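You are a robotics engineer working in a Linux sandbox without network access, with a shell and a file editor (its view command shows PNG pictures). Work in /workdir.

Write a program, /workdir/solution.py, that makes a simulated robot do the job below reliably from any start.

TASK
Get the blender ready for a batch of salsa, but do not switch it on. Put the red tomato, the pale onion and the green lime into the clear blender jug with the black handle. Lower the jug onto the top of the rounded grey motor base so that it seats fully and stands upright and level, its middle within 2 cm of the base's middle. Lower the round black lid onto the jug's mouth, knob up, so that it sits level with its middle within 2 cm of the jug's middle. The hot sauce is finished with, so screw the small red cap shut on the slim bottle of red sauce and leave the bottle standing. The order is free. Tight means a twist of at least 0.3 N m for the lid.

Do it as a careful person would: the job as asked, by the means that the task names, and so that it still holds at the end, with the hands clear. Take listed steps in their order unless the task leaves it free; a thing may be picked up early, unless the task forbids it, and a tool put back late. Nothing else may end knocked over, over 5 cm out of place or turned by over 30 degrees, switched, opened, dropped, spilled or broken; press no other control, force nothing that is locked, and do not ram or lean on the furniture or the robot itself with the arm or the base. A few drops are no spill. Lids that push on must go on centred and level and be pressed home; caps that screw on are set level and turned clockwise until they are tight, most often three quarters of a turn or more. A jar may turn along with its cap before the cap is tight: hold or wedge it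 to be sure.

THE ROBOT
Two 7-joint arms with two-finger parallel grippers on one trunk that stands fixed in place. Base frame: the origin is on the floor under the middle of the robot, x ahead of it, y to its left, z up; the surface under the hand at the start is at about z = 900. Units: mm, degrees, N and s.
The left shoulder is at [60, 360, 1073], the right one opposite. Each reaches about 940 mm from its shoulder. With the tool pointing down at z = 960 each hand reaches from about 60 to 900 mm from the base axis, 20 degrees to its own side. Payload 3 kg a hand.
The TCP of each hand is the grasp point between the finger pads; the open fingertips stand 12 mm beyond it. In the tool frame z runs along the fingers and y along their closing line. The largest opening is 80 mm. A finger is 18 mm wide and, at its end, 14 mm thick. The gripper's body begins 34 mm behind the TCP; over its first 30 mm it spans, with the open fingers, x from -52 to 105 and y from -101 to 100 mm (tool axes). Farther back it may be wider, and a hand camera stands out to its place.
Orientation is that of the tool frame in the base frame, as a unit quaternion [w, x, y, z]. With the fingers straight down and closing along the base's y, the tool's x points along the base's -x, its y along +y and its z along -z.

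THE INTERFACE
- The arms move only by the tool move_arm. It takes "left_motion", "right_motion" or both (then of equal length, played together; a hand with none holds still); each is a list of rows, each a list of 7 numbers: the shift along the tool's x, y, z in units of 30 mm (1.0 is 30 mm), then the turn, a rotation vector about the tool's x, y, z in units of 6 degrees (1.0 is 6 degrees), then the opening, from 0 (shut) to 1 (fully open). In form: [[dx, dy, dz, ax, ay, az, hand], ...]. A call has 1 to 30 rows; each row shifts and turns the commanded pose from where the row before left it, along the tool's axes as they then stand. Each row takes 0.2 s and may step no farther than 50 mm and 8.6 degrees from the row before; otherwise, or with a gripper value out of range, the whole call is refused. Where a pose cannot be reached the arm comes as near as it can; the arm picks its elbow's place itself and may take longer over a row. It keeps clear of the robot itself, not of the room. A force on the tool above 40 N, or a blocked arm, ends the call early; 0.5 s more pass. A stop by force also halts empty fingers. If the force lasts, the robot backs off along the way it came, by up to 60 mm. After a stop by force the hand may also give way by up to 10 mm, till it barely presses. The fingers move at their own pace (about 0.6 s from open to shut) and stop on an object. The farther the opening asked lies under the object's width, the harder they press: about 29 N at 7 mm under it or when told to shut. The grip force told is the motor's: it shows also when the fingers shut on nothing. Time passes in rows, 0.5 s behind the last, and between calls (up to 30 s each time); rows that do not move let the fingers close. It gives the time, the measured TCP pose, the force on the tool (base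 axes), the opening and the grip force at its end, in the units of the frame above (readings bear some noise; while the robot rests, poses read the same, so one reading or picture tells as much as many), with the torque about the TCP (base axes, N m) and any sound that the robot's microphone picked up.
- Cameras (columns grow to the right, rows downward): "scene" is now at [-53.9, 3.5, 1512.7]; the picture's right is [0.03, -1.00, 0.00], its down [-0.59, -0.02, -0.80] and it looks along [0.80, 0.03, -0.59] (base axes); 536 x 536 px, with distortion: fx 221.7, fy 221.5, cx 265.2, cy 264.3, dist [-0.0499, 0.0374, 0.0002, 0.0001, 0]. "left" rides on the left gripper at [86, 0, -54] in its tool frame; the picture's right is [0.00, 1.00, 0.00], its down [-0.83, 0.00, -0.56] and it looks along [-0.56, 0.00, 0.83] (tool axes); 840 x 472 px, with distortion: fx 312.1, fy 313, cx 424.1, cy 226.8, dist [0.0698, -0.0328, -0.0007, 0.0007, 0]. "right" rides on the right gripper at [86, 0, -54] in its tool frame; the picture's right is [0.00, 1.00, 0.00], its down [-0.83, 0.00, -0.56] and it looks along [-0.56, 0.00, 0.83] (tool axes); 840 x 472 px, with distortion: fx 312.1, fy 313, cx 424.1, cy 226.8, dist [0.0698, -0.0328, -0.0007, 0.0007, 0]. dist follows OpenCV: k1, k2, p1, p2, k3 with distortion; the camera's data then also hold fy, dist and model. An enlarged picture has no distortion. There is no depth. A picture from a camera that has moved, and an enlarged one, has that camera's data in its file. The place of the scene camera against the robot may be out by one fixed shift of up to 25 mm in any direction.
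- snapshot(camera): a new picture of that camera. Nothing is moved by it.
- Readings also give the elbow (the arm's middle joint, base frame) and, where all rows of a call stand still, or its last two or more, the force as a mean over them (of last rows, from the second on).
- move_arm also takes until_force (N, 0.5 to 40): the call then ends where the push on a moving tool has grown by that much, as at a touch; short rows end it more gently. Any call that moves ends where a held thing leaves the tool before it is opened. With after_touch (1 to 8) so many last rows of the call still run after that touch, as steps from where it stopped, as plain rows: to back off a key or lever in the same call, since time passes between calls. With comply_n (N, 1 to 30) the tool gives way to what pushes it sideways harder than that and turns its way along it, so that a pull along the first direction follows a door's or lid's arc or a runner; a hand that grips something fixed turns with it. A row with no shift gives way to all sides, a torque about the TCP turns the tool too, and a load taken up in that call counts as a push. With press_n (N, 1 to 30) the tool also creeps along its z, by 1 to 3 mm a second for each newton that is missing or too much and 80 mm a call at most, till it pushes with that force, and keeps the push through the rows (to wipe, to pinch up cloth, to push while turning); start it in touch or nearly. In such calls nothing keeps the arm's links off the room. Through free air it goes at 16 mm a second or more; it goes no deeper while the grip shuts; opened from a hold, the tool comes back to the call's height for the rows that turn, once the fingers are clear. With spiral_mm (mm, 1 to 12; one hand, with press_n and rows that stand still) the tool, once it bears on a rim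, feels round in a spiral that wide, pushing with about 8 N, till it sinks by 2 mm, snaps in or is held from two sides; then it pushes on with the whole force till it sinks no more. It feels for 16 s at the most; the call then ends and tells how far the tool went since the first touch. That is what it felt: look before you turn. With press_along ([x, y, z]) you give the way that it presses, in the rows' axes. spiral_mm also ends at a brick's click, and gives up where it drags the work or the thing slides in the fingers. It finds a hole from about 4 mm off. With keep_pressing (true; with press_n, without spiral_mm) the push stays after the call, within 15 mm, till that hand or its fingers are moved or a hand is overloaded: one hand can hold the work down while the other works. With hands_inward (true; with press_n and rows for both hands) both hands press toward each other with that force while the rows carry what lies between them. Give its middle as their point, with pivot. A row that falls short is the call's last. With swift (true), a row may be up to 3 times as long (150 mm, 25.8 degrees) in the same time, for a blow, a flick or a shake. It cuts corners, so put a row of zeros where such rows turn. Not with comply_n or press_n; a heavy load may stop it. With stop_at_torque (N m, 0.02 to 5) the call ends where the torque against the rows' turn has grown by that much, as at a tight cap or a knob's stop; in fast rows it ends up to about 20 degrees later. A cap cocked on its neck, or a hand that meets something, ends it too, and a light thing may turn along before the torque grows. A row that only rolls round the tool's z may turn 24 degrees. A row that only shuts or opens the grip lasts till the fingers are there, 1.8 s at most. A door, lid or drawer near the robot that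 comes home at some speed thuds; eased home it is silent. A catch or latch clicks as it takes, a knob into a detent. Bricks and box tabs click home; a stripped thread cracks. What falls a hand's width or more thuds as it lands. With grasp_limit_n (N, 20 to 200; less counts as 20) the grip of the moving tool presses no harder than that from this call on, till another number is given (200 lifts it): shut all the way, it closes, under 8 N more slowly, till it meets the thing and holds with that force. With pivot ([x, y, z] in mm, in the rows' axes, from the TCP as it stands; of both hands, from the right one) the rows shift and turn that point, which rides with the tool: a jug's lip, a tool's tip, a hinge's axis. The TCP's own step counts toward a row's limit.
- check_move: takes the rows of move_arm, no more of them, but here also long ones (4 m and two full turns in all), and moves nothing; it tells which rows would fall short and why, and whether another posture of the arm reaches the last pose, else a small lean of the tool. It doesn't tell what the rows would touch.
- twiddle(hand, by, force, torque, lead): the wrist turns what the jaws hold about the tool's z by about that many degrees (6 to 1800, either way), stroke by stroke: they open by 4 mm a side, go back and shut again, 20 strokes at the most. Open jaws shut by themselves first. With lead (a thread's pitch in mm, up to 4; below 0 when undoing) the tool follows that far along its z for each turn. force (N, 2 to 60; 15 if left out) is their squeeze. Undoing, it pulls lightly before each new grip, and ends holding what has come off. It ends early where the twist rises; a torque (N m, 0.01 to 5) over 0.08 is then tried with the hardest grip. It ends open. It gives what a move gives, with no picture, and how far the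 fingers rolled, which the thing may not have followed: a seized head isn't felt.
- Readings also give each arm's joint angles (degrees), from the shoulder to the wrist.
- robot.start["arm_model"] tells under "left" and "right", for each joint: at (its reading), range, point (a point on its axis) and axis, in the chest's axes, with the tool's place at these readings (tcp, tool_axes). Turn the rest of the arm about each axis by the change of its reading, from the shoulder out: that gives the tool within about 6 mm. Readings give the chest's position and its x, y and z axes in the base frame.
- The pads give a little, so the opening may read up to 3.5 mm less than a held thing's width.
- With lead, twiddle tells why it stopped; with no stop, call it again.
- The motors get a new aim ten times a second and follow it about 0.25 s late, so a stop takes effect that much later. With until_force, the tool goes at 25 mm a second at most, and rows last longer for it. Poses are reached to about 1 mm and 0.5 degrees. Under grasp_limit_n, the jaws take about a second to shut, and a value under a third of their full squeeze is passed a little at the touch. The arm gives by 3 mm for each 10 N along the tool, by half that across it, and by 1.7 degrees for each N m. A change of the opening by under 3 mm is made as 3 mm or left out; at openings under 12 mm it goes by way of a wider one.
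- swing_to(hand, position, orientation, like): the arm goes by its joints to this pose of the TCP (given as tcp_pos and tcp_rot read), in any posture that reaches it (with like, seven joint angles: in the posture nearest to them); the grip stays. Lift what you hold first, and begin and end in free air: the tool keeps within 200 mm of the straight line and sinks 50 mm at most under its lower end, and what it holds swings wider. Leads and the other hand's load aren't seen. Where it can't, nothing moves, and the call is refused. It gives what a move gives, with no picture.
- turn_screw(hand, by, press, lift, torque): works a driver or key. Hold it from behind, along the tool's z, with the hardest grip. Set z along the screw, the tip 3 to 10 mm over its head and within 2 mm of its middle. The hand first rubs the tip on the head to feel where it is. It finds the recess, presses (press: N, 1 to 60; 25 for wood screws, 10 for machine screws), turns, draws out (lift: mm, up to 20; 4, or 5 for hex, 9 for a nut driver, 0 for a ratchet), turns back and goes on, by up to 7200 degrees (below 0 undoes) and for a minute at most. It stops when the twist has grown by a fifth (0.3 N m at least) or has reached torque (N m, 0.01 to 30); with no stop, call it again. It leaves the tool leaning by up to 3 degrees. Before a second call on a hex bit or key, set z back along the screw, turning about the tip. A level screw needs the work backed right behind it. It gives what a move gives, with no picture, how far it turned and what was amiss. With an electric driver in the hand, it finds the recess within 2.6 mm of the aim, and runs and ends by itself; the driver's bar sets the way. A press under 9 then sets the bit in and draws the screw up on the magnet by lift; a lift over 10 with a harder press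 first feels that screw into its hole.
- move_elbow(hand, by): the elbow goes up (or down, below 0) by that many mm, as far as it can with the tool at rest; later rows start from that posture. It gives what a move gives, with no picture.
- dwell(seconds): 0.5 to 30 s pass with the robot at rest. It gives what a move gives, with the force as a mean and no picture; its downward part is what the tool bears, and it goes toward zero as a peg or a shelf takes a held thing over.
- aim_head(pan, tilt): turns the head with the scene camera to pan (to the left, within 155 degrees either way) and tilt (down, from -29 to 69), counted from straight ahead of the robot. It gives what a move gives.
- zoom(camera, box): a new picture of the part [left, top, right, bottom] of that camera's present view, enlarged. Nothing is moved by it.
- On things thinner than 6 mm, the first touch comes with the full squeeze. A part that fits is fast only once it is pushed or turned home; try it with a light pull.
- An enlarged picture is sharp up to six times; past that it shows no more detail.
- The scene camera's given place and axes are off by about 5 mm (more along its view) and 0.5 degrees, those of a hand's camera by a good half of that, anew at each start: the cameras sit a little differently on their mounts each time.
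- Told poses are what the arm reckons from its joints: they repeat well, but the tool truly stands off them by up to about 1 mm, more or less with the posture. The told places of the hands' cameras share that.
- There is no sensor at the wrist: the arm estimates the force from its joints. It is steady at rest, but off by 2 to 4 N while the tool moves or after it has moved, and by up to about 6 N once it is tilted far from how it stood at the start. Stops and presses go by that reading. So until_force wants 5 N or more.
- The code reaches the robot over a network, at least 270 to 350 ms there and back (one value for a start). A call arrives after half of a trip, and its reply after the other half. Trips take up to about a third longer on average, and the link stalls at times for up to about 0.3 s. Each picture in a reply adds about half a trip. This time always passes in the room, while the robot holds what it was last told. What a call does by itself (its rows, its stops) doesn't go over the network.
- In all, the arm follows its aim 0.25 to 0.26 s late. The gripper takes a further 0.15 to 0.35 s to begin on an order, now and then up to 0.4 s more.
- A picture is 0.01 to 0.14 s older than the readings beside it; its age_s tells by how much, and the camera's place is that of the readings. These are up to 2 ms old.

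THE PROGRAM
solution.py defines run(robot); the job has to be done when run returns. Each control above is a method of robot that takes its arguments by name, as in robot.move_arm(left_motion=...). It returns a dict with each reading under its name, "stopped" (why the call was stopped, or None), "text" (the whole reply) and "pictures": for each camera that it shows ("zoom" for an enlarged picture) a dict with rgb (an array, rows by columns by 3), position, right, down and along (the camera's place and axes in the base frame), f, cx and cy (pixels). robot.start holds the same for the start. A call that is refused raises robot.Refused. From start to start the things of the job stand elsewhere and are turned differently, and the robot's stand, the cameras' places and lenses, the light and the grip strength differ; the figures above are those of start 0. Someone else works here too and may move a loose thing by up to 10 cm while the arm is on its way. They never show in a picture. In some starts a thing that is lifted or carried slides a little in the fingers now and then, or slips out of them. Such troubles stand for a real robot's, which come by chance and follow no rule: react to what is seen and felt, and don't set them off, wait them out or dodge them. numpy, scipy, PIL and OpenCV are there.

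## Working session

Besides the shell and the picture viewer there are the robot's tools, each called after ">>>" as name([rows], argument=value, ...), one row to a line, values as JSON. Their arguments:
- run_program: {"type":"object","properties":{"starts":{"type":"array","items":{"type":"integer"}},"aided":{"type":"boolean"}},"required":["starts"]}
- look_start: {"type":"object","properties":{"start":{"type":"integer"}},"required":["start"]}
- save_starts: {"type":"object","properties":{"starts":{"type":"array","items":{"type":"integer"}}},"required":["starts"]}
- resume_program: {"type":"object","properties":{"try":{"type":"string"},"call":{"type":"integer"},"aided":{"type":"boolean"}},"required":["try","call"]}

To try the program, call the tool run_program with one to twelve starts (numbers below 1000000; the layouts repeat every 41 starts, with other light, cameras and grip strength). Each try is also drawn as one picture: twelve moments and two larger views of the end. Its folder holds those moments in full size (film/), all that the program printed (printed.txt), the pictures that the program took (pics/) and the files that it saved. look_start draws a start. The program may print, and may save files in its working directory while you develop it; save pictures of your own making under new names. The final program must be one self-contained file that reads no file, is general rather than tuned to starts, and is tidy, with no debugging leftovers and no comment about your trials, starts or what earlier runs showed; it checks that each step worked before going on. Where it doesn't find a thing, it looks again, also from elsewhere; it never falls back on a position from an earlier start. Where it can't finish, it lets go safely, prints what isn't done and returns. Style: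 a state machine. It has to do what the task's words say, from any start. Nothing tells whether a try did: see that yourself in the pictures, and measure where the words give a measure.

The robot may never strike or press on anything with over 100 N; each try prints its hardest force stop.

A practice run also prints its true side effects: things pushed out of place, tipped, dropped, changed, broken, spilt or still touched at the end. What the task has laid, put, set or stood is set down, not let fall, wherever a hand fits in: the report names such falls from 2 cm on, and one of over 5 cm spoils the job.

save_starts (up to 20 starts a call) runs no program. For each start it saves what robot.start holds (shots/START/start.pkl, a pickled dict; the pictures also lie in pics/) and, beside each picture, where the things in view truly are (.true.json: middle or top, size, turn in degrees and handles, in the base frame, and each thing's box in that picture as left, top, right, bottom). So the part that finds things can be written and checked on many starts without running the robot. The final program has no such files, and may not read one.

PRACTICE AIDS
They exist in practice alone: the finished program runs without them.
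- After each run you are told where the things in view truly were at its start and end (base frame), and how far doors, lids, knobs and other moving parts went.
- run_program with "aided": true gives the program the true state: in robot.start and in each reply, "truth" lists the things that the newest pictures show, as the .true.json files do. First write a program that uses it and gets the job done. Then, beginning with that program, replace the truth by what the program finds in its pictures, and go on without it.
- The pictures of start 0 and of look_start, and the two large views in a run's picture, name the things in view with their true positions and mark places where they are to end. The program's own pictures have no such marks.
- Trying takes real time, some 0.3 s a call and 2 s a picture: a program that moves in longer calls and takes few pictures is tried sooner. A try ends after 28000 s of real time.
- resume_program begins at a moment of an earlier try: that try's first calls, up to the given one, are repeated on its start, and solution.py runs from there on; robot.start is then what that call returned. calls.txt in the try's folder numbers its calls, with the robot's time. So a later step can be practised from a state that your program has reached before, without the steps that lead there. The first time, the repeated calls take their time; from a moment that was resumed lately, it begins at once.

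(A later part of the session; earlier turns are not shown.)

>>> run_program(starts=[17,18,19,20,21,22,23,24,25,26,27,28], aided=true)

```text
start 17: the program ran to its end; ended at 400 s after 189 calls; force stops 0; side effects: none; picture: runs/039_start17/film.png
truly, at the start (base frame, mm): tomato middle [485.0, -294.0, 925.0], turned -173.0 degrees; blender jug middle [657.0, 137.0, 1003.0], turned -90.0 degrees; onion middle [451.0, -49.0, 939.0], turned -61.0 degrees; lime middle [412.0, -171.0, 923.0], turned 126.0 degrees; blender middle [732.0, -164.0, 975.0], turned -167.0 degrees; blender lid middle [467.0, 159.0, 919.0], turned 158.0 degrees; hot sauce bottle middle [497.0, -164.0, 991.0], turned -130.0 degrees; microwave time dial middle [433.0, 311.0, 1057.0], turned to 0.0 degrees (shut 0.0, open 330.0); microwave start button middle [442.0, 289.0, 949.0], slid to -0.0 (shut 0.0, open 2.0); microwave stop button middle [442.0, 333.0, 949.0], slid to -0.0 (shut 0.0, open 2.0)
truly, at the end (base frame, mm): tomato middle [717.0, -137.0, 1163.0], turned 34.0 degrees; blender jug middle [736.0, -187.0, 1153.0], turned -75.0 degrees; onion middle [714.0, -178.0, 1118.0], turned 87.0 degrees; lime middle [759.0, -143.0, 1133.0], turned -71.0 degrees; blender middle [732.0, -164.0, 975.0], turned -167.0 degrees; blender lid middle [729.0, -162.0, 1262.0], turned 121.0 degrees; hot sauce bottle middle [495.0, -164.0, 991.0], turned -130.0 degrees; microwave time dial middle [433.0, 311.0, 1057.0], turned to 0.0 degrees (shut 0.0, open 330.0); lid middle [495.0, -164.0, 1078.0], turned 11.0 degrees; microwave door middle [458.0, 556.0, 1051.0], turned to 0.0 degrees (shut 0.0, open 100.0)
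truly, parts that move: microwave time dial turns from 0 (shut) to 330 (open) degrees: 0 at the start, 0 to 0 on the way, 0 at the end; microwave start button slides from 0 (shut) to 2 (open) mm: -0 at the start, -0 to -0 on the way, -0 at the end; microwave stop button slides from 0 (shut) to 2 (open) mm: -0 at the start, -0 to -0 on the way, -0 at the end; microwave door turns from 0 (shut) to 100 (open) degrees: 0 at the start, 0 to 0 on the way, 0 at the end; blender drive turns from 0 (shut) to 180 (open) degrees: -0 at the start, -0 to -0 on the way, 0 at the end; blender speed dial turns from 0 (shut) to 120 (open) degrees: 0 at the start, 0 to 0 on the way, 0 at the end; microwave turntable turns from 0 (shut) to 90 (open) degrees: 0 at the start, 0 to 0 on the way, 0 at the end; right steel cupboard sliding door slides from 0 (shut) to 440 (open) mm: 0 at the start, 0 to 0 on the way, 0 at the end
The blender is ready and the sauce is shut.

start 18: the program ran to its end; ended at 499 s after 221 calls; force stops 0; side effects: none; picture: runs/039_start18/film.png
truly, at the start (base frame, mm): tomato middle [408.0, -180.0, 925.0], turned -40.0 degrees; blender jug middle [645.0, 75.0, 1003.0], turned -90.0 degrees; onion middle [621.0, -99.0, 939.0], turned 106.0 degrees; lime middle [457.0, -73.0, 923.0], turned 102.0 degrees; blender middle [851.0, -26.0, 975.0], turned 39.0 degrees; blender lid middle [471.0, 225.0, 919.0], turned 88.0 degrees; hot sauce bottle middle [638.0, -251.0, 991.0], turned -14.0 degrees; microwave time dial middle [433.0, 362.0, 1057.0], turned to 0.0 degrees (shut 0.0, open 330.0); microwave start button middle [442.0, 340.0, 949.0], slid to -0.0 (shut 0.0, open 2.0)
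truly, at the end (base frame, mm): tomato middle [842.0, -55.0, 1162.0], turned -25.0 degrees; blender jug middle [839.0, -51.0, 1153.0], turned -108.0 degrees; onion middle [869.0, -27.0, 1119.0], turned -155.0 degrees; lime middle [810.0, -23.0, 1132.0], turned -83.0 degrees; blender middle [851.0, -26.0, 975.0], turned 39.0 degrees; blender lid middle [847.0, -27.0, 1262.0], turned 81.0 degrees; hot sauce bottle middle [643.0, -249.0, 991.0], turned -22.0 degrees; microwave time dial middle [433.0, 362.0, 1057.0], turned to 0.0 degrees (shut 0.0, open 330.0)
truly, parts that move: microwave time dial turns from 0 (shut) to 330 (open) degrees: 0 at the start, 0 to 0 on the way, 0 at the end; microwave start button slides from 0 (shut) to 2 (open) mm: -0 at the start, -0 to -0 on the way, -0 at the end; blender drive turns from 0 (shut) to 180 (open) degrees: -0 at the start, -0 to -0 on the way, -0 at the end; microwave stop button slides from 0 (shut) to 2 (open) mm: -0 at the start, -0 to -0 on the way, -0 at the end; blender speed dial turns from 0 (shut) to 120 (open) degrees: 0 at the start, 0 to 0 on the way, 0 at the end; microwave turntable turns from 0 (shut) to 90 (open) degrees: 0 at the start, 0 to 0 on the way, 0 at the end; microwave door turns from 0 (shut) to 100 (open) degrees: 0 at the start, 0 to 0 on the way, 0 at the end; right steel cupboard sliding door slides from 0 (shut) to 440 (open) mm: 0 at the start, 0 to 0 on the way, 0 at the end
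The blender is ready and the sauce is shut.

start 19: the program ran to its end; ended at 420 s after 194 calls; force stops 0; side effects: none; picture: runs/039_start19/film.png
truly, at the start (base frame, mm): tomato middle [458.0, -147.0, 925.0], turned -17.0 degrees; blender jug middle [760.0, 195.0, 1003.0], turned -90.0 degrees; onion middle [571.0, -19.0, 939.0], turned -156.0 degrees; lime middle [456.0, -8.0, 923.0], turned -126.0 degrees; blender middle [810.0, -36.0, 975.0], turned 176.0 degrees; blender lid middle [482.0, 231.0, 919.0], turned 94.0 degrees; hot sauce bottle middle [599.0, -169.0, 991.0], turned 57.0 degrees; microwave time dial middle [483.0, 411.0, 1057.0], turned to 0.0 degrees (shut 0.0, open 330.0); microwave start button middle [492.0, 389.0, 949.0], slid to -0.0 (shut 0.0, open 2.0)
truly, at the end (base frame, mm): tomato middle [811.0, -15.0, 1164.0], turned 120.0 degrees; blender jug middle [784.0, -55.0, 1153.0], turned -159.0 degrees; onion middle [829.0, -47.0, 1119.0], turned -62.0 degrees; lime middle [769.0, -47.0, 1135.0], turned 42.0 degrees; blender middle [810.0, -36.0, 975.0], turned 176.0 degrees; blender lid middle [809.0, -46.0, 1262.0], turned 79.0 degrees; hot sauce bottle middle [601.0, -171.0, 991.0], turned 59.0 degrees; microwave time dial middle [483.0, 411.0, 1057.0], turned to 0.0 degrees (shut 0.0, open 330.0)
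truly, parts that move: microwave time dial turns from 0 (shut) to 330 (open) degrees: 0 at the start, 0 to 0 on the way, 0 at the end; microwave start button slides from 0 (shut) to 2 (open) mm: -0 at the start, -0 to -0 on the way, -0 at the end; microwave stop button slides from 0 (shut) to 2 (open) mm: -0 at the start, -0 to -0 on the way, -0 at the end; blender speed dial turns from 0 (shut) to 120 (open) degrees: 0 at the start, 0 to 0 on the way, 0 at the end; blender drive turns from 0 (shut) to 180 (open) degrees: -0 at the start, -0 to -0 on the way, 0 at the end; microwave turntable turns from 0 (shut) to 90 (open) degrees: 0 at the start, 0 to 0 on the way, 0 at the end; right steel cupboard sliding door slides from 0 (shut) to 440 (open) mm: 0 at the start, 0 to 0 on the way, 0 at the end; microwave door turns from 0 (shut) to 100 (open) degrees: 0 at the start, 0 to 0 on the way, 0 at the end
The blender is ready and the sauce is shut.

start 20: the program ran to its end; ended at 1232 s after 776 calls; force stops 0; side effects: none; picture: runs/039_start20/film.png
truly, at the start (base frame, mm): tomato middle [451.0, -173.0, 925.0], turned 5.0 degrees; blender jug middle [795.0, 233.0, 1003.0], turned -90.0 degrees; onion middle [394.0, 140.0, 939.0], turned 155.0 degrees; lime middle [409.0, 7.0, 923.0], turned 9.0 degrees; blender middle [678.0, -29.0, 975.0], turned -91.0 degrees; blender lid middle [431.0, 319.0, 919.0], turned 87.0 degrees; hot sauce bottle middle [493.0, -27.0, 991.0], turned -23.0 degrees; microwave time dial middle [383.0, 462.0, 1057.0], turned to 0.0 degrees (shut 0.0, open 330.0); blender drive middle [678.0, -29.0, 1046.0], turned to -0.0 degrees (shut 0.0, open 180.0); blender speed dial middle [585.0, -28.0, 985.0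], turned to 0.0 degrees (shut 0.0, open 120.0)
truly, at the end (base frame, mm): tomato middle [700.0, -50.0, 1163.0], turned 167.0 degrees; blender jug middle [678.0, -58.0, 1153.0], turned -91.0 degrees; onion middle [661.0, -44.0, 1119.0], turned -24.0 degrees; lime middle [708.0, -8.0, 1135.0], turned 152.0 degrees; blender middle [678.0, -29.0, 975.0], turned -91.0 degrees; blender lid middle [679.0, -34.0, 1262.0], turned 75.0 degrees; hot sauce bottle middle [494.0, -29.0, 991.0], turned -39.0 degrees; microwave time dial middle [383.0, 462.0, 1057.0], turned to 0.0 degrees (shut 0.0, open 330.0)
truly, parts that move: microwave time dial turns from 0 (shut) to 330 (open) degrees: 0 at the start, 0 to 0 on the way, 0 at the end; blender drive turns from 0 (shut) to 180 (open) degrees: -0 at the start, -0 to -0 on the way, 0 at the end; blender speed dial turns from 0 (shut) to 120 (open) degrees: 0 at the start, 0 to 0 on the way, 0 at the end; microwave start button slides from 0 (shut) to 2 (open) mm: -0 at the start, -0 to -0 on the way, -0 at the end; microwave stop button slides from 0 (shut) to 2 (open) mm: -0 at the start, -0 to -0 on the way, -0 at the end; right steel cupboard sliding door slides from 0 (shut) to 440 (open) mm: 0 at the start, 0 to 0 on the way, 0 at the end; microwave door turns from 0 (shut) to 100 (open) degrees: 0 at the start, 0 to 0 on the way, 0 at the end; microwave turntable turns from 0 (shut) to 90 (open) degrees: 0 at the start, 0 to 0 on the way, 0 at the end
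carry: the cap is not in the hand
carry: the cap is not in the hand
seat: the cap did not find its seat
seat: the cap did not find its seat
seat: the cap did not find its seat
seat: the cap did not find its seat
Not done: the cap is not on the bottle; the cap is not screwed tight.

start 21: the program ran to its end; ended at 492 s after 232 calls; force stops 0; side effects: none; picture: runs/039_start21/film.png
truly, at the start (base frame, mm): tomato middle [484.0, -245.0, 925.0], turned -123.0 degrees; blender jug middle [685.0, 143.0, 1003.0], turned -90.0 degrees; onion middle [408.0, 54.0, 939.0], turned -91.0 degrees; lime middle [492.0, -97.0, 923.0], turned 7.0 degrees; blender middle [796.0, -97.0, 975.0], turned -84.0 degrees; blender lid middle [451.0, 214.0, 919.0], turned 28.0 degrees; hot sauce bottle middle [795.0, -249.0, 991.0], turned 57.0 degrees; microwave time dial middle [433.0, 361.0, 1057.0], turned to 0.0 degrees (shut 0.0, open 330.0)
truly, at the end (base frame, mm): tomato middle [770.0, -79.0, 1157.0], turned -30.0 degrees; blender jug middle [765.0, -103.0, 1153.0], turned -172.0 degrees; onion middle [805.0, -86.0, 1119.0], turned 59.0 degrees; lime middle [772.0, -132.0, 1136.0], turned 143.0 degrees; blender middle [796.0, -97.0, 975.0], turned -84.0 degrees; blender lid middle [790.0, -99.0, 1262.0], turned 22.0 degrees; hot sauce bottle middle [794.0, -250.0, 991.0], turned 32.0 degrees; microwave time dial middle [433.0, 361.0, 1057.0], turned to 0.0 degrees (shut 0.0, open 330.0)
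truly, parts that move: microwave time dial turns from 0 (shut) to 330 (open) degrees: 0 at the start, 0 to 0 on the way, 0 at the end; blender drive turns from 0 (shut) to 180 (open) degrees: -0 at the start, -0 to -0 on the way, -0 at the end; blender speed dial turns from 0 (shut) to 120 (open) degrees: 0 at the start, 0 to 0 on the way, 0 at the end; microwave start button slides from 0 (shut) to 2 (open) mm: -0 at the start, -0 to -0 on the way, -0 at the end; microwave stop button slides from 0 (shut) to 2 (open) mm: -0 at the start, -0 to -0 on the way, -0 at the end; right steel cupboard sliding door slides from 0 (shut) to 440 (open) mm: 0 at the start, 0 to 0 on the way, 0 at the end; microwave door turns from 0 (shut) to 100 (open) degrees: 0 at the start, 0 to 0 on the way, 0 at the end; microwave turntable turns from 0 (shut) to 90 (open) degrees: 0 at the start, 0 to 0 on the way, 0 at the end
The blender is ready and the sauce is shut.

start 22: the program ran to its end; ended at 773 s after 408 calls; force stops 0; side effects: none; picture: runs/039_start22/film.png
truly, at the start (base frame, mm): tomato middle [511.0, -182.0, 925.0], turned 158.0 degrees; blender jug middle [735.0, 156.0, 1003.0], turned -90.0 degrees; onion middle [509.0, 44.0, 939.0], turned -24.0 degrees; lime middle [592.0, -81.0, 923.0], turned 42.0 degrees; blender middle [762.0, -66.0, 975.0], turned 22.0 degrees; blender lid middle [560.0, 180.0, 919.0], turned -90.0 degrees; hot sauce bottle middle [908.0, -223.0, 991.0], turned 19.0 degrees; microwave time dial middle [533.0, 362.0, 1057.0], turned to 0.0 degrees (shut 0.0, open 330.0); microwave start button middle [542.0, 340.0, 949.0], slid to -0.0 (shut 0.0, open 2.0); microwave stop button middle [542.0, 384.0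, 949.0], slid to -0.0 (shut 0.0, open 2.0)
truly, at the end (base frame, mm): tomato middle [765.0, -38.0, 1167.0], turned 37.0 degrees; blender jug middle [740.0, -80.0, 1153.0], turned -150.0 degrees; onion middle [741.0, -66.0, 1119.0], turned -163.0 degrees; lime middle [794.0, -79.0, 1143.0], turned -155.0 degrees; blender middle [762.0, -66.0, 975.0], turned 22.0 degrees; blender lid middle [764.0, -68.0, 1262.0], turned -132.0 degrees; hot sauce bottle middle [905.0, -224.0, 991.0], turned 44.0 degrees; microwave time dial middle [533.0, 362.0, 1057.0], turned to 0.0 degrees (shut 0.0, open 330.0)
truly, parts that move: microwave time dial turns from 0 (shut) to 330 (open) degrees: 0 at the start, 0 to 0 on the way, 0 at the end; microwave start button slides from 0 (shut) to 2 (open) mm: -0 at the start, -0 to -0 on the way, -0 at the end; microwave stop button slides from 0 (shut) to 2 (open) mm: -0 at the start, -0 to -0 on the way, -0 at the end; blender drive turns from 0 (shut) to 180 (open) degrees: -0 at the start, -0 to -0 on the way, 0 at the end; blender speed dial turns from 0 (shut) to 120 (open) degrees: 0 at the start, 0 to 0 on the way, 0 at the end; microwave door turns from 0 (shut) to 100 (open) degrees: 0 at the start, 0 to 0 on the way, 0 at the end; microwave turntable turns from 0 (shut) to 90 (open) degrees: 0 at the start, 0 to 0 on the way, 0 at the end; right steel cupboard sliding door slides from 0 (shut) to 440 (open) mm: 0 at the start, 0 to 0 on the way, 0 at the end
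reach: the lid is not where it was expected
seat: the cap did not find its seat
reach: the bottle is not where it was expected
The blender is ready and the sauce is shut.

start 23: the program ran to its end; ended at 391 s after 190 calls; force stops 0; side effects: none; picture: runs/039_start23/film.png
truly, at the start (base frame, mm): tomato middle [550.0, -190.0, 925.0], turned -16.0 degrees; blender jug middle [659.0, 95.0, 1003.0], turned -90.0 degrees; onion middle [409.0, -62.0, 939.0], turned 114.0 degrees; lime middle [457.0, -173.0, 923.0], turned 133.0 degrees; blender middle [751.0, -163.0, 975.0], turned 13.0 degrees; blender lid middle [451.0, 171.0, 919.0], turned 122.0 degrees; hot sauce bottle middle [517.0, -298.0, 991.0], turned -168.0 degrees; microwave time dial middle [433.0, 312.0, 1057.0], turned to 0.0 degrees (shut 0.0, open 330.0); microwave start button middle [442.0, 290.0, 949.0], slid to -0.0 (shut 0.0, open 2.0); microwave stop button middle [442.0, 334.0, 949.0], slid to -0.0 (shut 0.0, open 2.0)
truly, at the end (base frame, mm): tomato middle [720.0, -159.0, 1164.0], turned -107.0 degrees; blender jug middle [755.0, -189.0, 1153.0], turned -79.0 degrees; onion middle [759.0, -185.0, 1119.0], turned -110.0 degrees; lime middle [757.0, -127.0, 1136.0], turned -28.0 degrees; blender middle [751.0, -163.0, 975.0], turned 13.0 degrees; blender lid middle [749.0, -164.0, 1262.0], turned 82.0 degrees; hot sauce bottle middle [517.0, -299.0, 991.0], turned -168.0 degrees; microwave time dial middle [433.0, 312.0, 1057.0], turned to 0.0 degrees (shut 0.0, open 330.0); lid middle [517.0, -299.0, 1078.0], turned -23.0 degrees; microwave door middle [458.0, 556.0, 1051.0], turned to 0.0 degrees (shut 0.0, open 100.0)
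truly, parts that move: microwave time dial turns from 0 (shut) to 330 (open) degrees: 0 at the start, 0 to 0 on the way, 0 at the end; microwave start button slides from 0 (shut) to 2 (open) mm: -0 at the start, -0 to -0 on the way, -0 at the end; microwave stop button slides from 0 (shut) to 2 (open) mm: -0 at the start, -0 to -0 on the way, -0 at the end; microwave door turns from 0 (shut) to 100 (open) degrees: 0 at the start, 0 to 0 on the way, 0 at the end; blender drive turns from 0 (shut) to 180 (open) degrees: -0 at the start, -0 to -0 on the way, 0 at the end; blender speed dial turns from 0 (shut) to 120 (open) degrees: 0 at the start, 0 to 0 on the way, 0 at the end; microwave turntable turns from 0 (shut) to 90 (open) degrees: 0 at the start, 0 to 0 on the way, 0 at the end; right steel cupboard sliding door slides from 0 (shut) to 440 (open) mm: 0 at the start, 0 to 0 on the way, 0 at the end
The blender is ready and the sauce is shut.

start 24: the program ran to its end; ended at 442 s after 203 calls; force stops 0; side effects: none; picture: runs/039_start24/film.png
truly, at the start (base frame, mm): tomato middle [325.0, -25.0, 925.0], turned 106.0 degrees; blender jug middle [724.0, 269.0, 1003.0], turned -90.0 degrees; onion middle [340.0, 180.0, 939.0], turned -90.0 degrees; lime middle [309.0, -122.0, 923.0], turned -134.0 degrees; blender middle [540.0, 72.0, 975.0], turned -77.0 degrees; blender lid middle [505.0, 268.0, 919.0], turned -177.0 degrees; hot sauce bottle middle [402.0, -126.0, 991.0], turned 53.0 degrees; blender drive middle [540.0, 72.0, 1046.0], turned to -0.0 degrees (shut 0.0, open 180.0); blender speed dial middle [450.0, 51.0, 985.0], turned to 0.0 degrees (shut 0.0, open 120.0); microwave time dial middle [333.0, 512.0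, 1057.0], turned to 0.0 degrees (shut 0.0, open 330.0); lid middle [600.0, -100.0, 909.0], turned -90.0 degrees
truly, at the end (base frame, mm): tomato middle [513.0, 94.0, 1165.0], turned -124.0 degrees; blender jug middle [515.0, 64.0, 1153.0], turned -161.0 degrees; onion middle [525.0, 53.0, 1119.0], turned 94.0 degrees; lime middle [563.0, 101.0, 1138.0], turned -70.0 degrees; blender middle [540.0, 72.0, 975.0], turned -77.0 degrees; blender lid middle [540.0, 71.0, 1262.0], turned -179.0 degrees; hot sauce bottle middle [400.0, -125.0, 991.0], turned 52.0 degrees; microwave time dial middle [333.0, 512.0, 1057.0], turned to 0.0 degrees (shut 0.0, open 330.0); lid middle [400.0, -125.0, 1078.0], turned 5.0 degrees
truly, parts that move: blender drive turns from 0 (shut) to 180 (open) degrees: -0 at the start, -0 to -0 on the way, 0 at the end; blender speed dial turns from 0 (shut) to 120 (open) degrees: 0 at the start, 0 to 0 on the way, 0 at the end; microwave time dial turns from 0 (shut) to 330 (open) degrees: 0 at the start, 0 to 0 on the way, 0 at the end; microwave start button slides from 0 (shut) to 2 (open) mm: -0 at the start, -0 to -0 on the way, -0 at the end; microwave stop button slides from 0 (shut) to 2 (open) mm: -0 at the start, -0 to -0 on the way, -0 at the end; right steel cupboard sliding door slides from 0 (shut) to 440 (open) mm: 0 at the start, 0 to 0 on the way, 0 at the end
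reach: the bottle is not where it was expected
The blender is ready and the sauce is shut.

start 25: the program ran to its end; ended at 508 s after 244 calls; force stops 0; side effects: none; picture: runs/039_start25/film.png
truly, at the start (base frame, mm): tomato middle [447.0, -269.0, 925.0], turned 110.0 degrees; blender jug middle [841.0, 83.0, 1003.0], turned -90.0 degrees; onion middle [414.0, 88.0, 939.0], turned -147.0 degrees; lime middle [475.0, -134.0, 923.0], turned 85.0 degrees; blender middle [620.0, -90.0, 975.0], turned -90.0 degrees; blender lid middle [604.0, 146.0, 919.0], turned 130.0 degrees; hot sauce bottle middle [597.0, -231.0, 991.0], turned 134.0 degrees; microwave time dial middle [433.0, 361.0, 1057.0], turned to 0.0 degrees (shut 0.0, open 330.0); microwave start button middle [442.0, 339.0, 949.0], slid to -0.0 (shut 0.0, open 2.0); blender drive middle [620.0, -90.0, 1046.0], turned to -0.0 degrees (shut 0.0, open 180.0); microwave stop button middle [442.0, 383.0, 949.0], slid to -0.0 (shut 0.0, open 2.0)
truly, at the end (base frame, mm): tomato middle [640.0, -74.0, 1164.0], turned -48.0 degrees; blender jug middle [593.0, -96.0, 1153.0], turned -170.0 degrees; onion middle [631.0, -108.0, 1120.0], turned 84.0 degrees; lime middle [595.0, -62.0, 1136.0], turned -141.0 degrees; blender middle [620.0, -90.0, 975.0], turned -90.0 degrees; blender lid middle [615.0, -89.0, 1262.0], turned 137.0 degrees; hot sauce bottle middle [598.0, -241.0, 991.0], turned 111.0 degrees; microwave time dial middle [433.0, 361.0, 1057.0], turned to 0.0 degrees (shut 0.0, open 330.0); lid middle [598.0, -241.0, 1078.0], turned -48.0 degrees
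truly, parts that move: microwave time dial turns from 0 (shut) to 330 (open) degrees: 0 at the start, 0 to 0 on the way, 0 at the end; microwave start button slides from 0 (shut) to 2 (open) mm: -0 at the start, -0 to -0 on the way, -0 at the end; blender drive turns from 0 (shut) to 180 (open) degrees: -0 at the start, -0 to -0 on the way, -0 at the end; microwave stop button slides from 0 (shut) to 2 (open) mm: -0 at the start, -0 to -0 on the way, -0 at the end; blender speed dial turns from 0 (shut) to 120 (open) degrees: 0 at the start, 0 to 0 on the way, 0 at the end; right steel cupboard sliding door slides from 0 (shut) to 440 (open) mm: 0 at the start, 0 to 0 on the way, 0 at the end; microwave turntable turns from 0 (shut) to 90 (open) degrees: 0 at the start, 0 to 0 on the way, 0 at the end; microwave door turns from 0 (shut) to 100 (open) degrees: 0 at the start, 0 to 0 on the way, 0 at the end
The blender is ready and the sauce is shut.

start 26: the program ran to its end; ended at 392 s after 190 calls; force stops 0; side effects: none; picture: runs/039_start26/film.png
truly, at the start (base frame, mm): tomato middle [478.0, -226.0, 925.0], turned 6.0 degrees; blender jug middle [753.0, 193.0, 1003.0], turned -90.0 degrees; onion middle [605.0, 28.0, 939.0], turned 170.0 degrees; lime middle [505.0, -66.0, 923.0], turned -64.0 degrees; blender middle [779.0, -40.0, 975.0], turned 23.0 degrees; blender lid middle [516.0, 216.0, 919.0], turned 102.0 degrees; hot sauce bottle middle [623.0, -214.0, 991.0], turned -180.0 degrees; microwave time dial middle [483.0, 362.0, 1057.0], turned to 0.0 degrees (shut 0.0, open 330.0); microwave start button middle [492.0, 340.0, 949.0], slid to -0.0 (shut 0.0, open 2.0)
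truly, at the end (base frame, mm): tomato middle [786.0, -70.0, 1166.0], turned 128.0 degrees; blender jug middle [755.0, -44.0, 1153.0], turned -174.0 degrees; onion middle [760.0, -46.0, 1119.0], turned -133.0 degrees; lime middle [814.0, -25.0, 1140.0], turned 145.0 degrees; blender middle [779.0, -40.0, 975.0], turned 23.0 degrees; blender lid middle [781.0, -43.0, 1262.0], turned 80.0 degrees; hot sauce bottle middle [625.0, -211.0, 991.0], turned 180.0 degrees; microwave time dial middle [483.0, 362.0, 1057.0], turned to 0.0 degrees (shut 0.0, open 330.0)
truly, parts that move: microwave time dial turns from 0 (shut) to 330 (open) degrees: 0 at the start, 0 to 0 on the way, 0 at the end; microwave start button slides from 0 (shut) to 2 (open) mm: -0 at the start, -0 to -0 on the way, -0 at the end; microwave stop button slides from 0 (shut) to 2 (open) mm: -0 at the start, -0 to -0 on the way, -0 at the end; microwave door turns from 0 (shut) to 100 (open) degrees: 0 at the start, 0 to 0 on the way, 0 at the end; blender drive turns from 0 (shut) to 180 (open) degrees: -0 at the start, -0 to -0 on the way, 0 at the end; blender speed dial turns from 0 (shut) to 120 (open) degrees: 0 at the start, 0 to 0 on the way, 0 at the end; microwave turntable turns from 0 (shut) to 90 (open) degrees: 0 at the start, 0 to 0 on the way, 0 at the end; right steel cupboard sliding door slides from 0 (shut) to 440 (open) mm: 0 at the start, 0 to 0 on the way, 0 at the end
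The blender is ready and the sauce is shut.

start 27: the program ran to its end; ended at 522 s after 241 calls; force stops 0; side effects: none; picture: runs/039_start27/film.png
truly, at the start (base frame, mm): tomato middle [508.0, -248.0, 925.0], turned 3.0 degrees; blender jug middle [727.0, 131.0, 1003.0], turned -90.0 degrees; onion middle [513.0, 38.0, 939.0], turned -137.0 degrees; lime middle [507.0, -127.0, 923.0], turned -178.0 degrees; blender middle [690.0, -114.0, 975.0], turned -83.0 degrees; blender lid middle [514.0, 223.0, 919.0], turned -25.0 degrees; hot sauce bottle middle [653.0, -264.0, 991.0], turned -75.0 degrees; blender drive middle [690.0, -114.0, 1046.0], turned to -0.0 degrees (shut 0.0, open 180.0); microwave time dial middle [483.0, 361.0, 1057.0], turned to 0.0 degrees (shut 0.0, open 330.0); blender speed dial middle [598.0, -126.0, 985.0], turned to 0.0 degrees (shut 0.0, open 120.0)
truly, at the end (base frame, mm): tomato middle [680.0, -88.0, 1167.0], turned 180.0 degrees; blender jug middle [666.0, -116.0, 1153.0], turned 178.0 degrees; onion middle [669.0, -121.0, 1119.0], turned 37.0 degrees; lime middle [725.0, -116.0, 1139.0], turned -7.0 degrees; blender middle [690.0, -114.0, 975.0], turned -83.0 degrees; blender lid middle [690.0, -117.0, 1262.0], turned -92.0 degrees; hot sauce bottle middle [641.0, -263.0, 991.0], turned -71.0 degrees; microwave time dial middle [483.0, 361.0, 1057.0], turned to 0.0 degrees (shut 0.0, open 330.0)
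truly, parts that move: blender drive turns from 0 (shut) to 180 (open) degrees: -0 at the start, -0 to -0 on the way, 0 at the end; microwave time dial turns from 0 (shut) to 330 (open) degrees: 0 at the start, 0 to 0 on the way, 0 at the end; blender speed dial turns from 0 (shut) to 120 (open) degrees: 0 at the start, 0 to 0 on the way, 0 at the end; microwave start button slides from 0 (shut) to 2 (open) mm: -0 at the start, -0 to -0 on the way, -0 at the end; microwave stop button slides from 0 (shut) to 2 (open) mm: -0 at the start, -0 to -0 on the way, -0 at the end; right steel cupboard sliding door slides from 0 (shut) to 440 (open) mm: 0 at the start, 0 to 0 on the way, 0 at the end; microwave door turns from 0 (shut) to 100 (open) degrees: 0 at the start, 0 to 0 on the way, 0 at the end; microwave turntable turns from 0 (shut) to 90 (open) degrees: 0 at the start, 0 to 0 on the way, 0 at the end
The blender is ready and the sauce is shut.

start 28: the program ran to its end; ended at 578 s after 281 calls; force stops 0; side effects: none; picture: runs/039_start28/film.png
truly, at the start (base frame, mm): tomato middle [486.0, -316.0, 925.0], turned -179.0 degrees; blender jug middle [826.0, 39.0, 1003.0], turned -90.0 degrees; onion middle [412.0, 7.0, 939.0], turned -67.0 degrees; lime middle [467.0, -108.0, 923.0], turned 134.0 degrees; blender middle [620.0, -140.0, 975.0], turned -90.0 degrees; blender lid middle [588.0, 80.0, 919.0], turned -102.0 degrees; hot sauce bottle middle [634.0, -261.0, 991.0], turned 177.0 degrees; microwave time dial middle [433.0, 311.0, 1057.0], turned to 0.0 degrees (shut 0.0, open 330.0); blender drive middle [620.0, -140.0, 1046.0], turned to -0.0 degrees (shut 0.0, open 180.0); blender speed dial middle [527.0,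 -140.0, 985.0], turned to 0.0 degrees (shut 0.0, open 120.0)
truly, at the end (base frame, mm): tomato middle [626.0, -113.0, 1161.0], turned 5.0 degrees; blender jug middle [601.0, -151.0, 1153.0], turned -158.0 degrees; onion middle [603.0, -141.0, 1119.0], turned 107.0 degrees; lime middle [659.0, -148.0, 1134.0], turned 76.0 degrees; blender middle [620.0, -140.0, 975.0], turned -90.0 degrees; blender lid middle [622.0, -141.0, 1262.0], turned -120.0 degrees; hot sauce bottle middle [633.0, -261.0, 991.0], turned -148.0 degrees; microwave time dial middle [433.0, 311.0, 1057.0], turned to 0.0 degrees (shut 0.0, open 330.0); microwave door middle [458.0, 556.0, 1051.0], turned to 0.0 degrees (shut 0.0, open 100.0)
truly, parts that move: microwave time dial turns from 0 (shut) to 330 (open) degrees: 0 at the start, 0 to 0 on the way, 0 at the end; blender drive turns from 0 (shut) to 180 (open) degrees: -0 at the start, -0 to -0 on the way, -0 at the end; blender speed dial turns from 0 (shut) to 120 (open) degrees: 0 at the start, 0 to 0 on the way, 0 at the end; microwave door turns from 0 (shut) to 100 (open) degrees: 0 at the start, 0 to 0 on the way, 0 at the end; microwave start button slides from 0 (shut) to 2 (open) mm: -0 at the start, -0 to -0 on the way, -0 at the end; microwave stop button slides from 0 (shut) to 2 (open) mm: -0 at the start, -0 to -0 on the way, -0 at the end; right steel cupboard sliding door slides from 0 (shut) to 440 (open) mm: 0 at the start, 0 to 0 on the way, 0 at the end
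lower: the bottle met something on the way down
reach: the jug is not where it was expected
The blender is ready and the sauce is shut.
```

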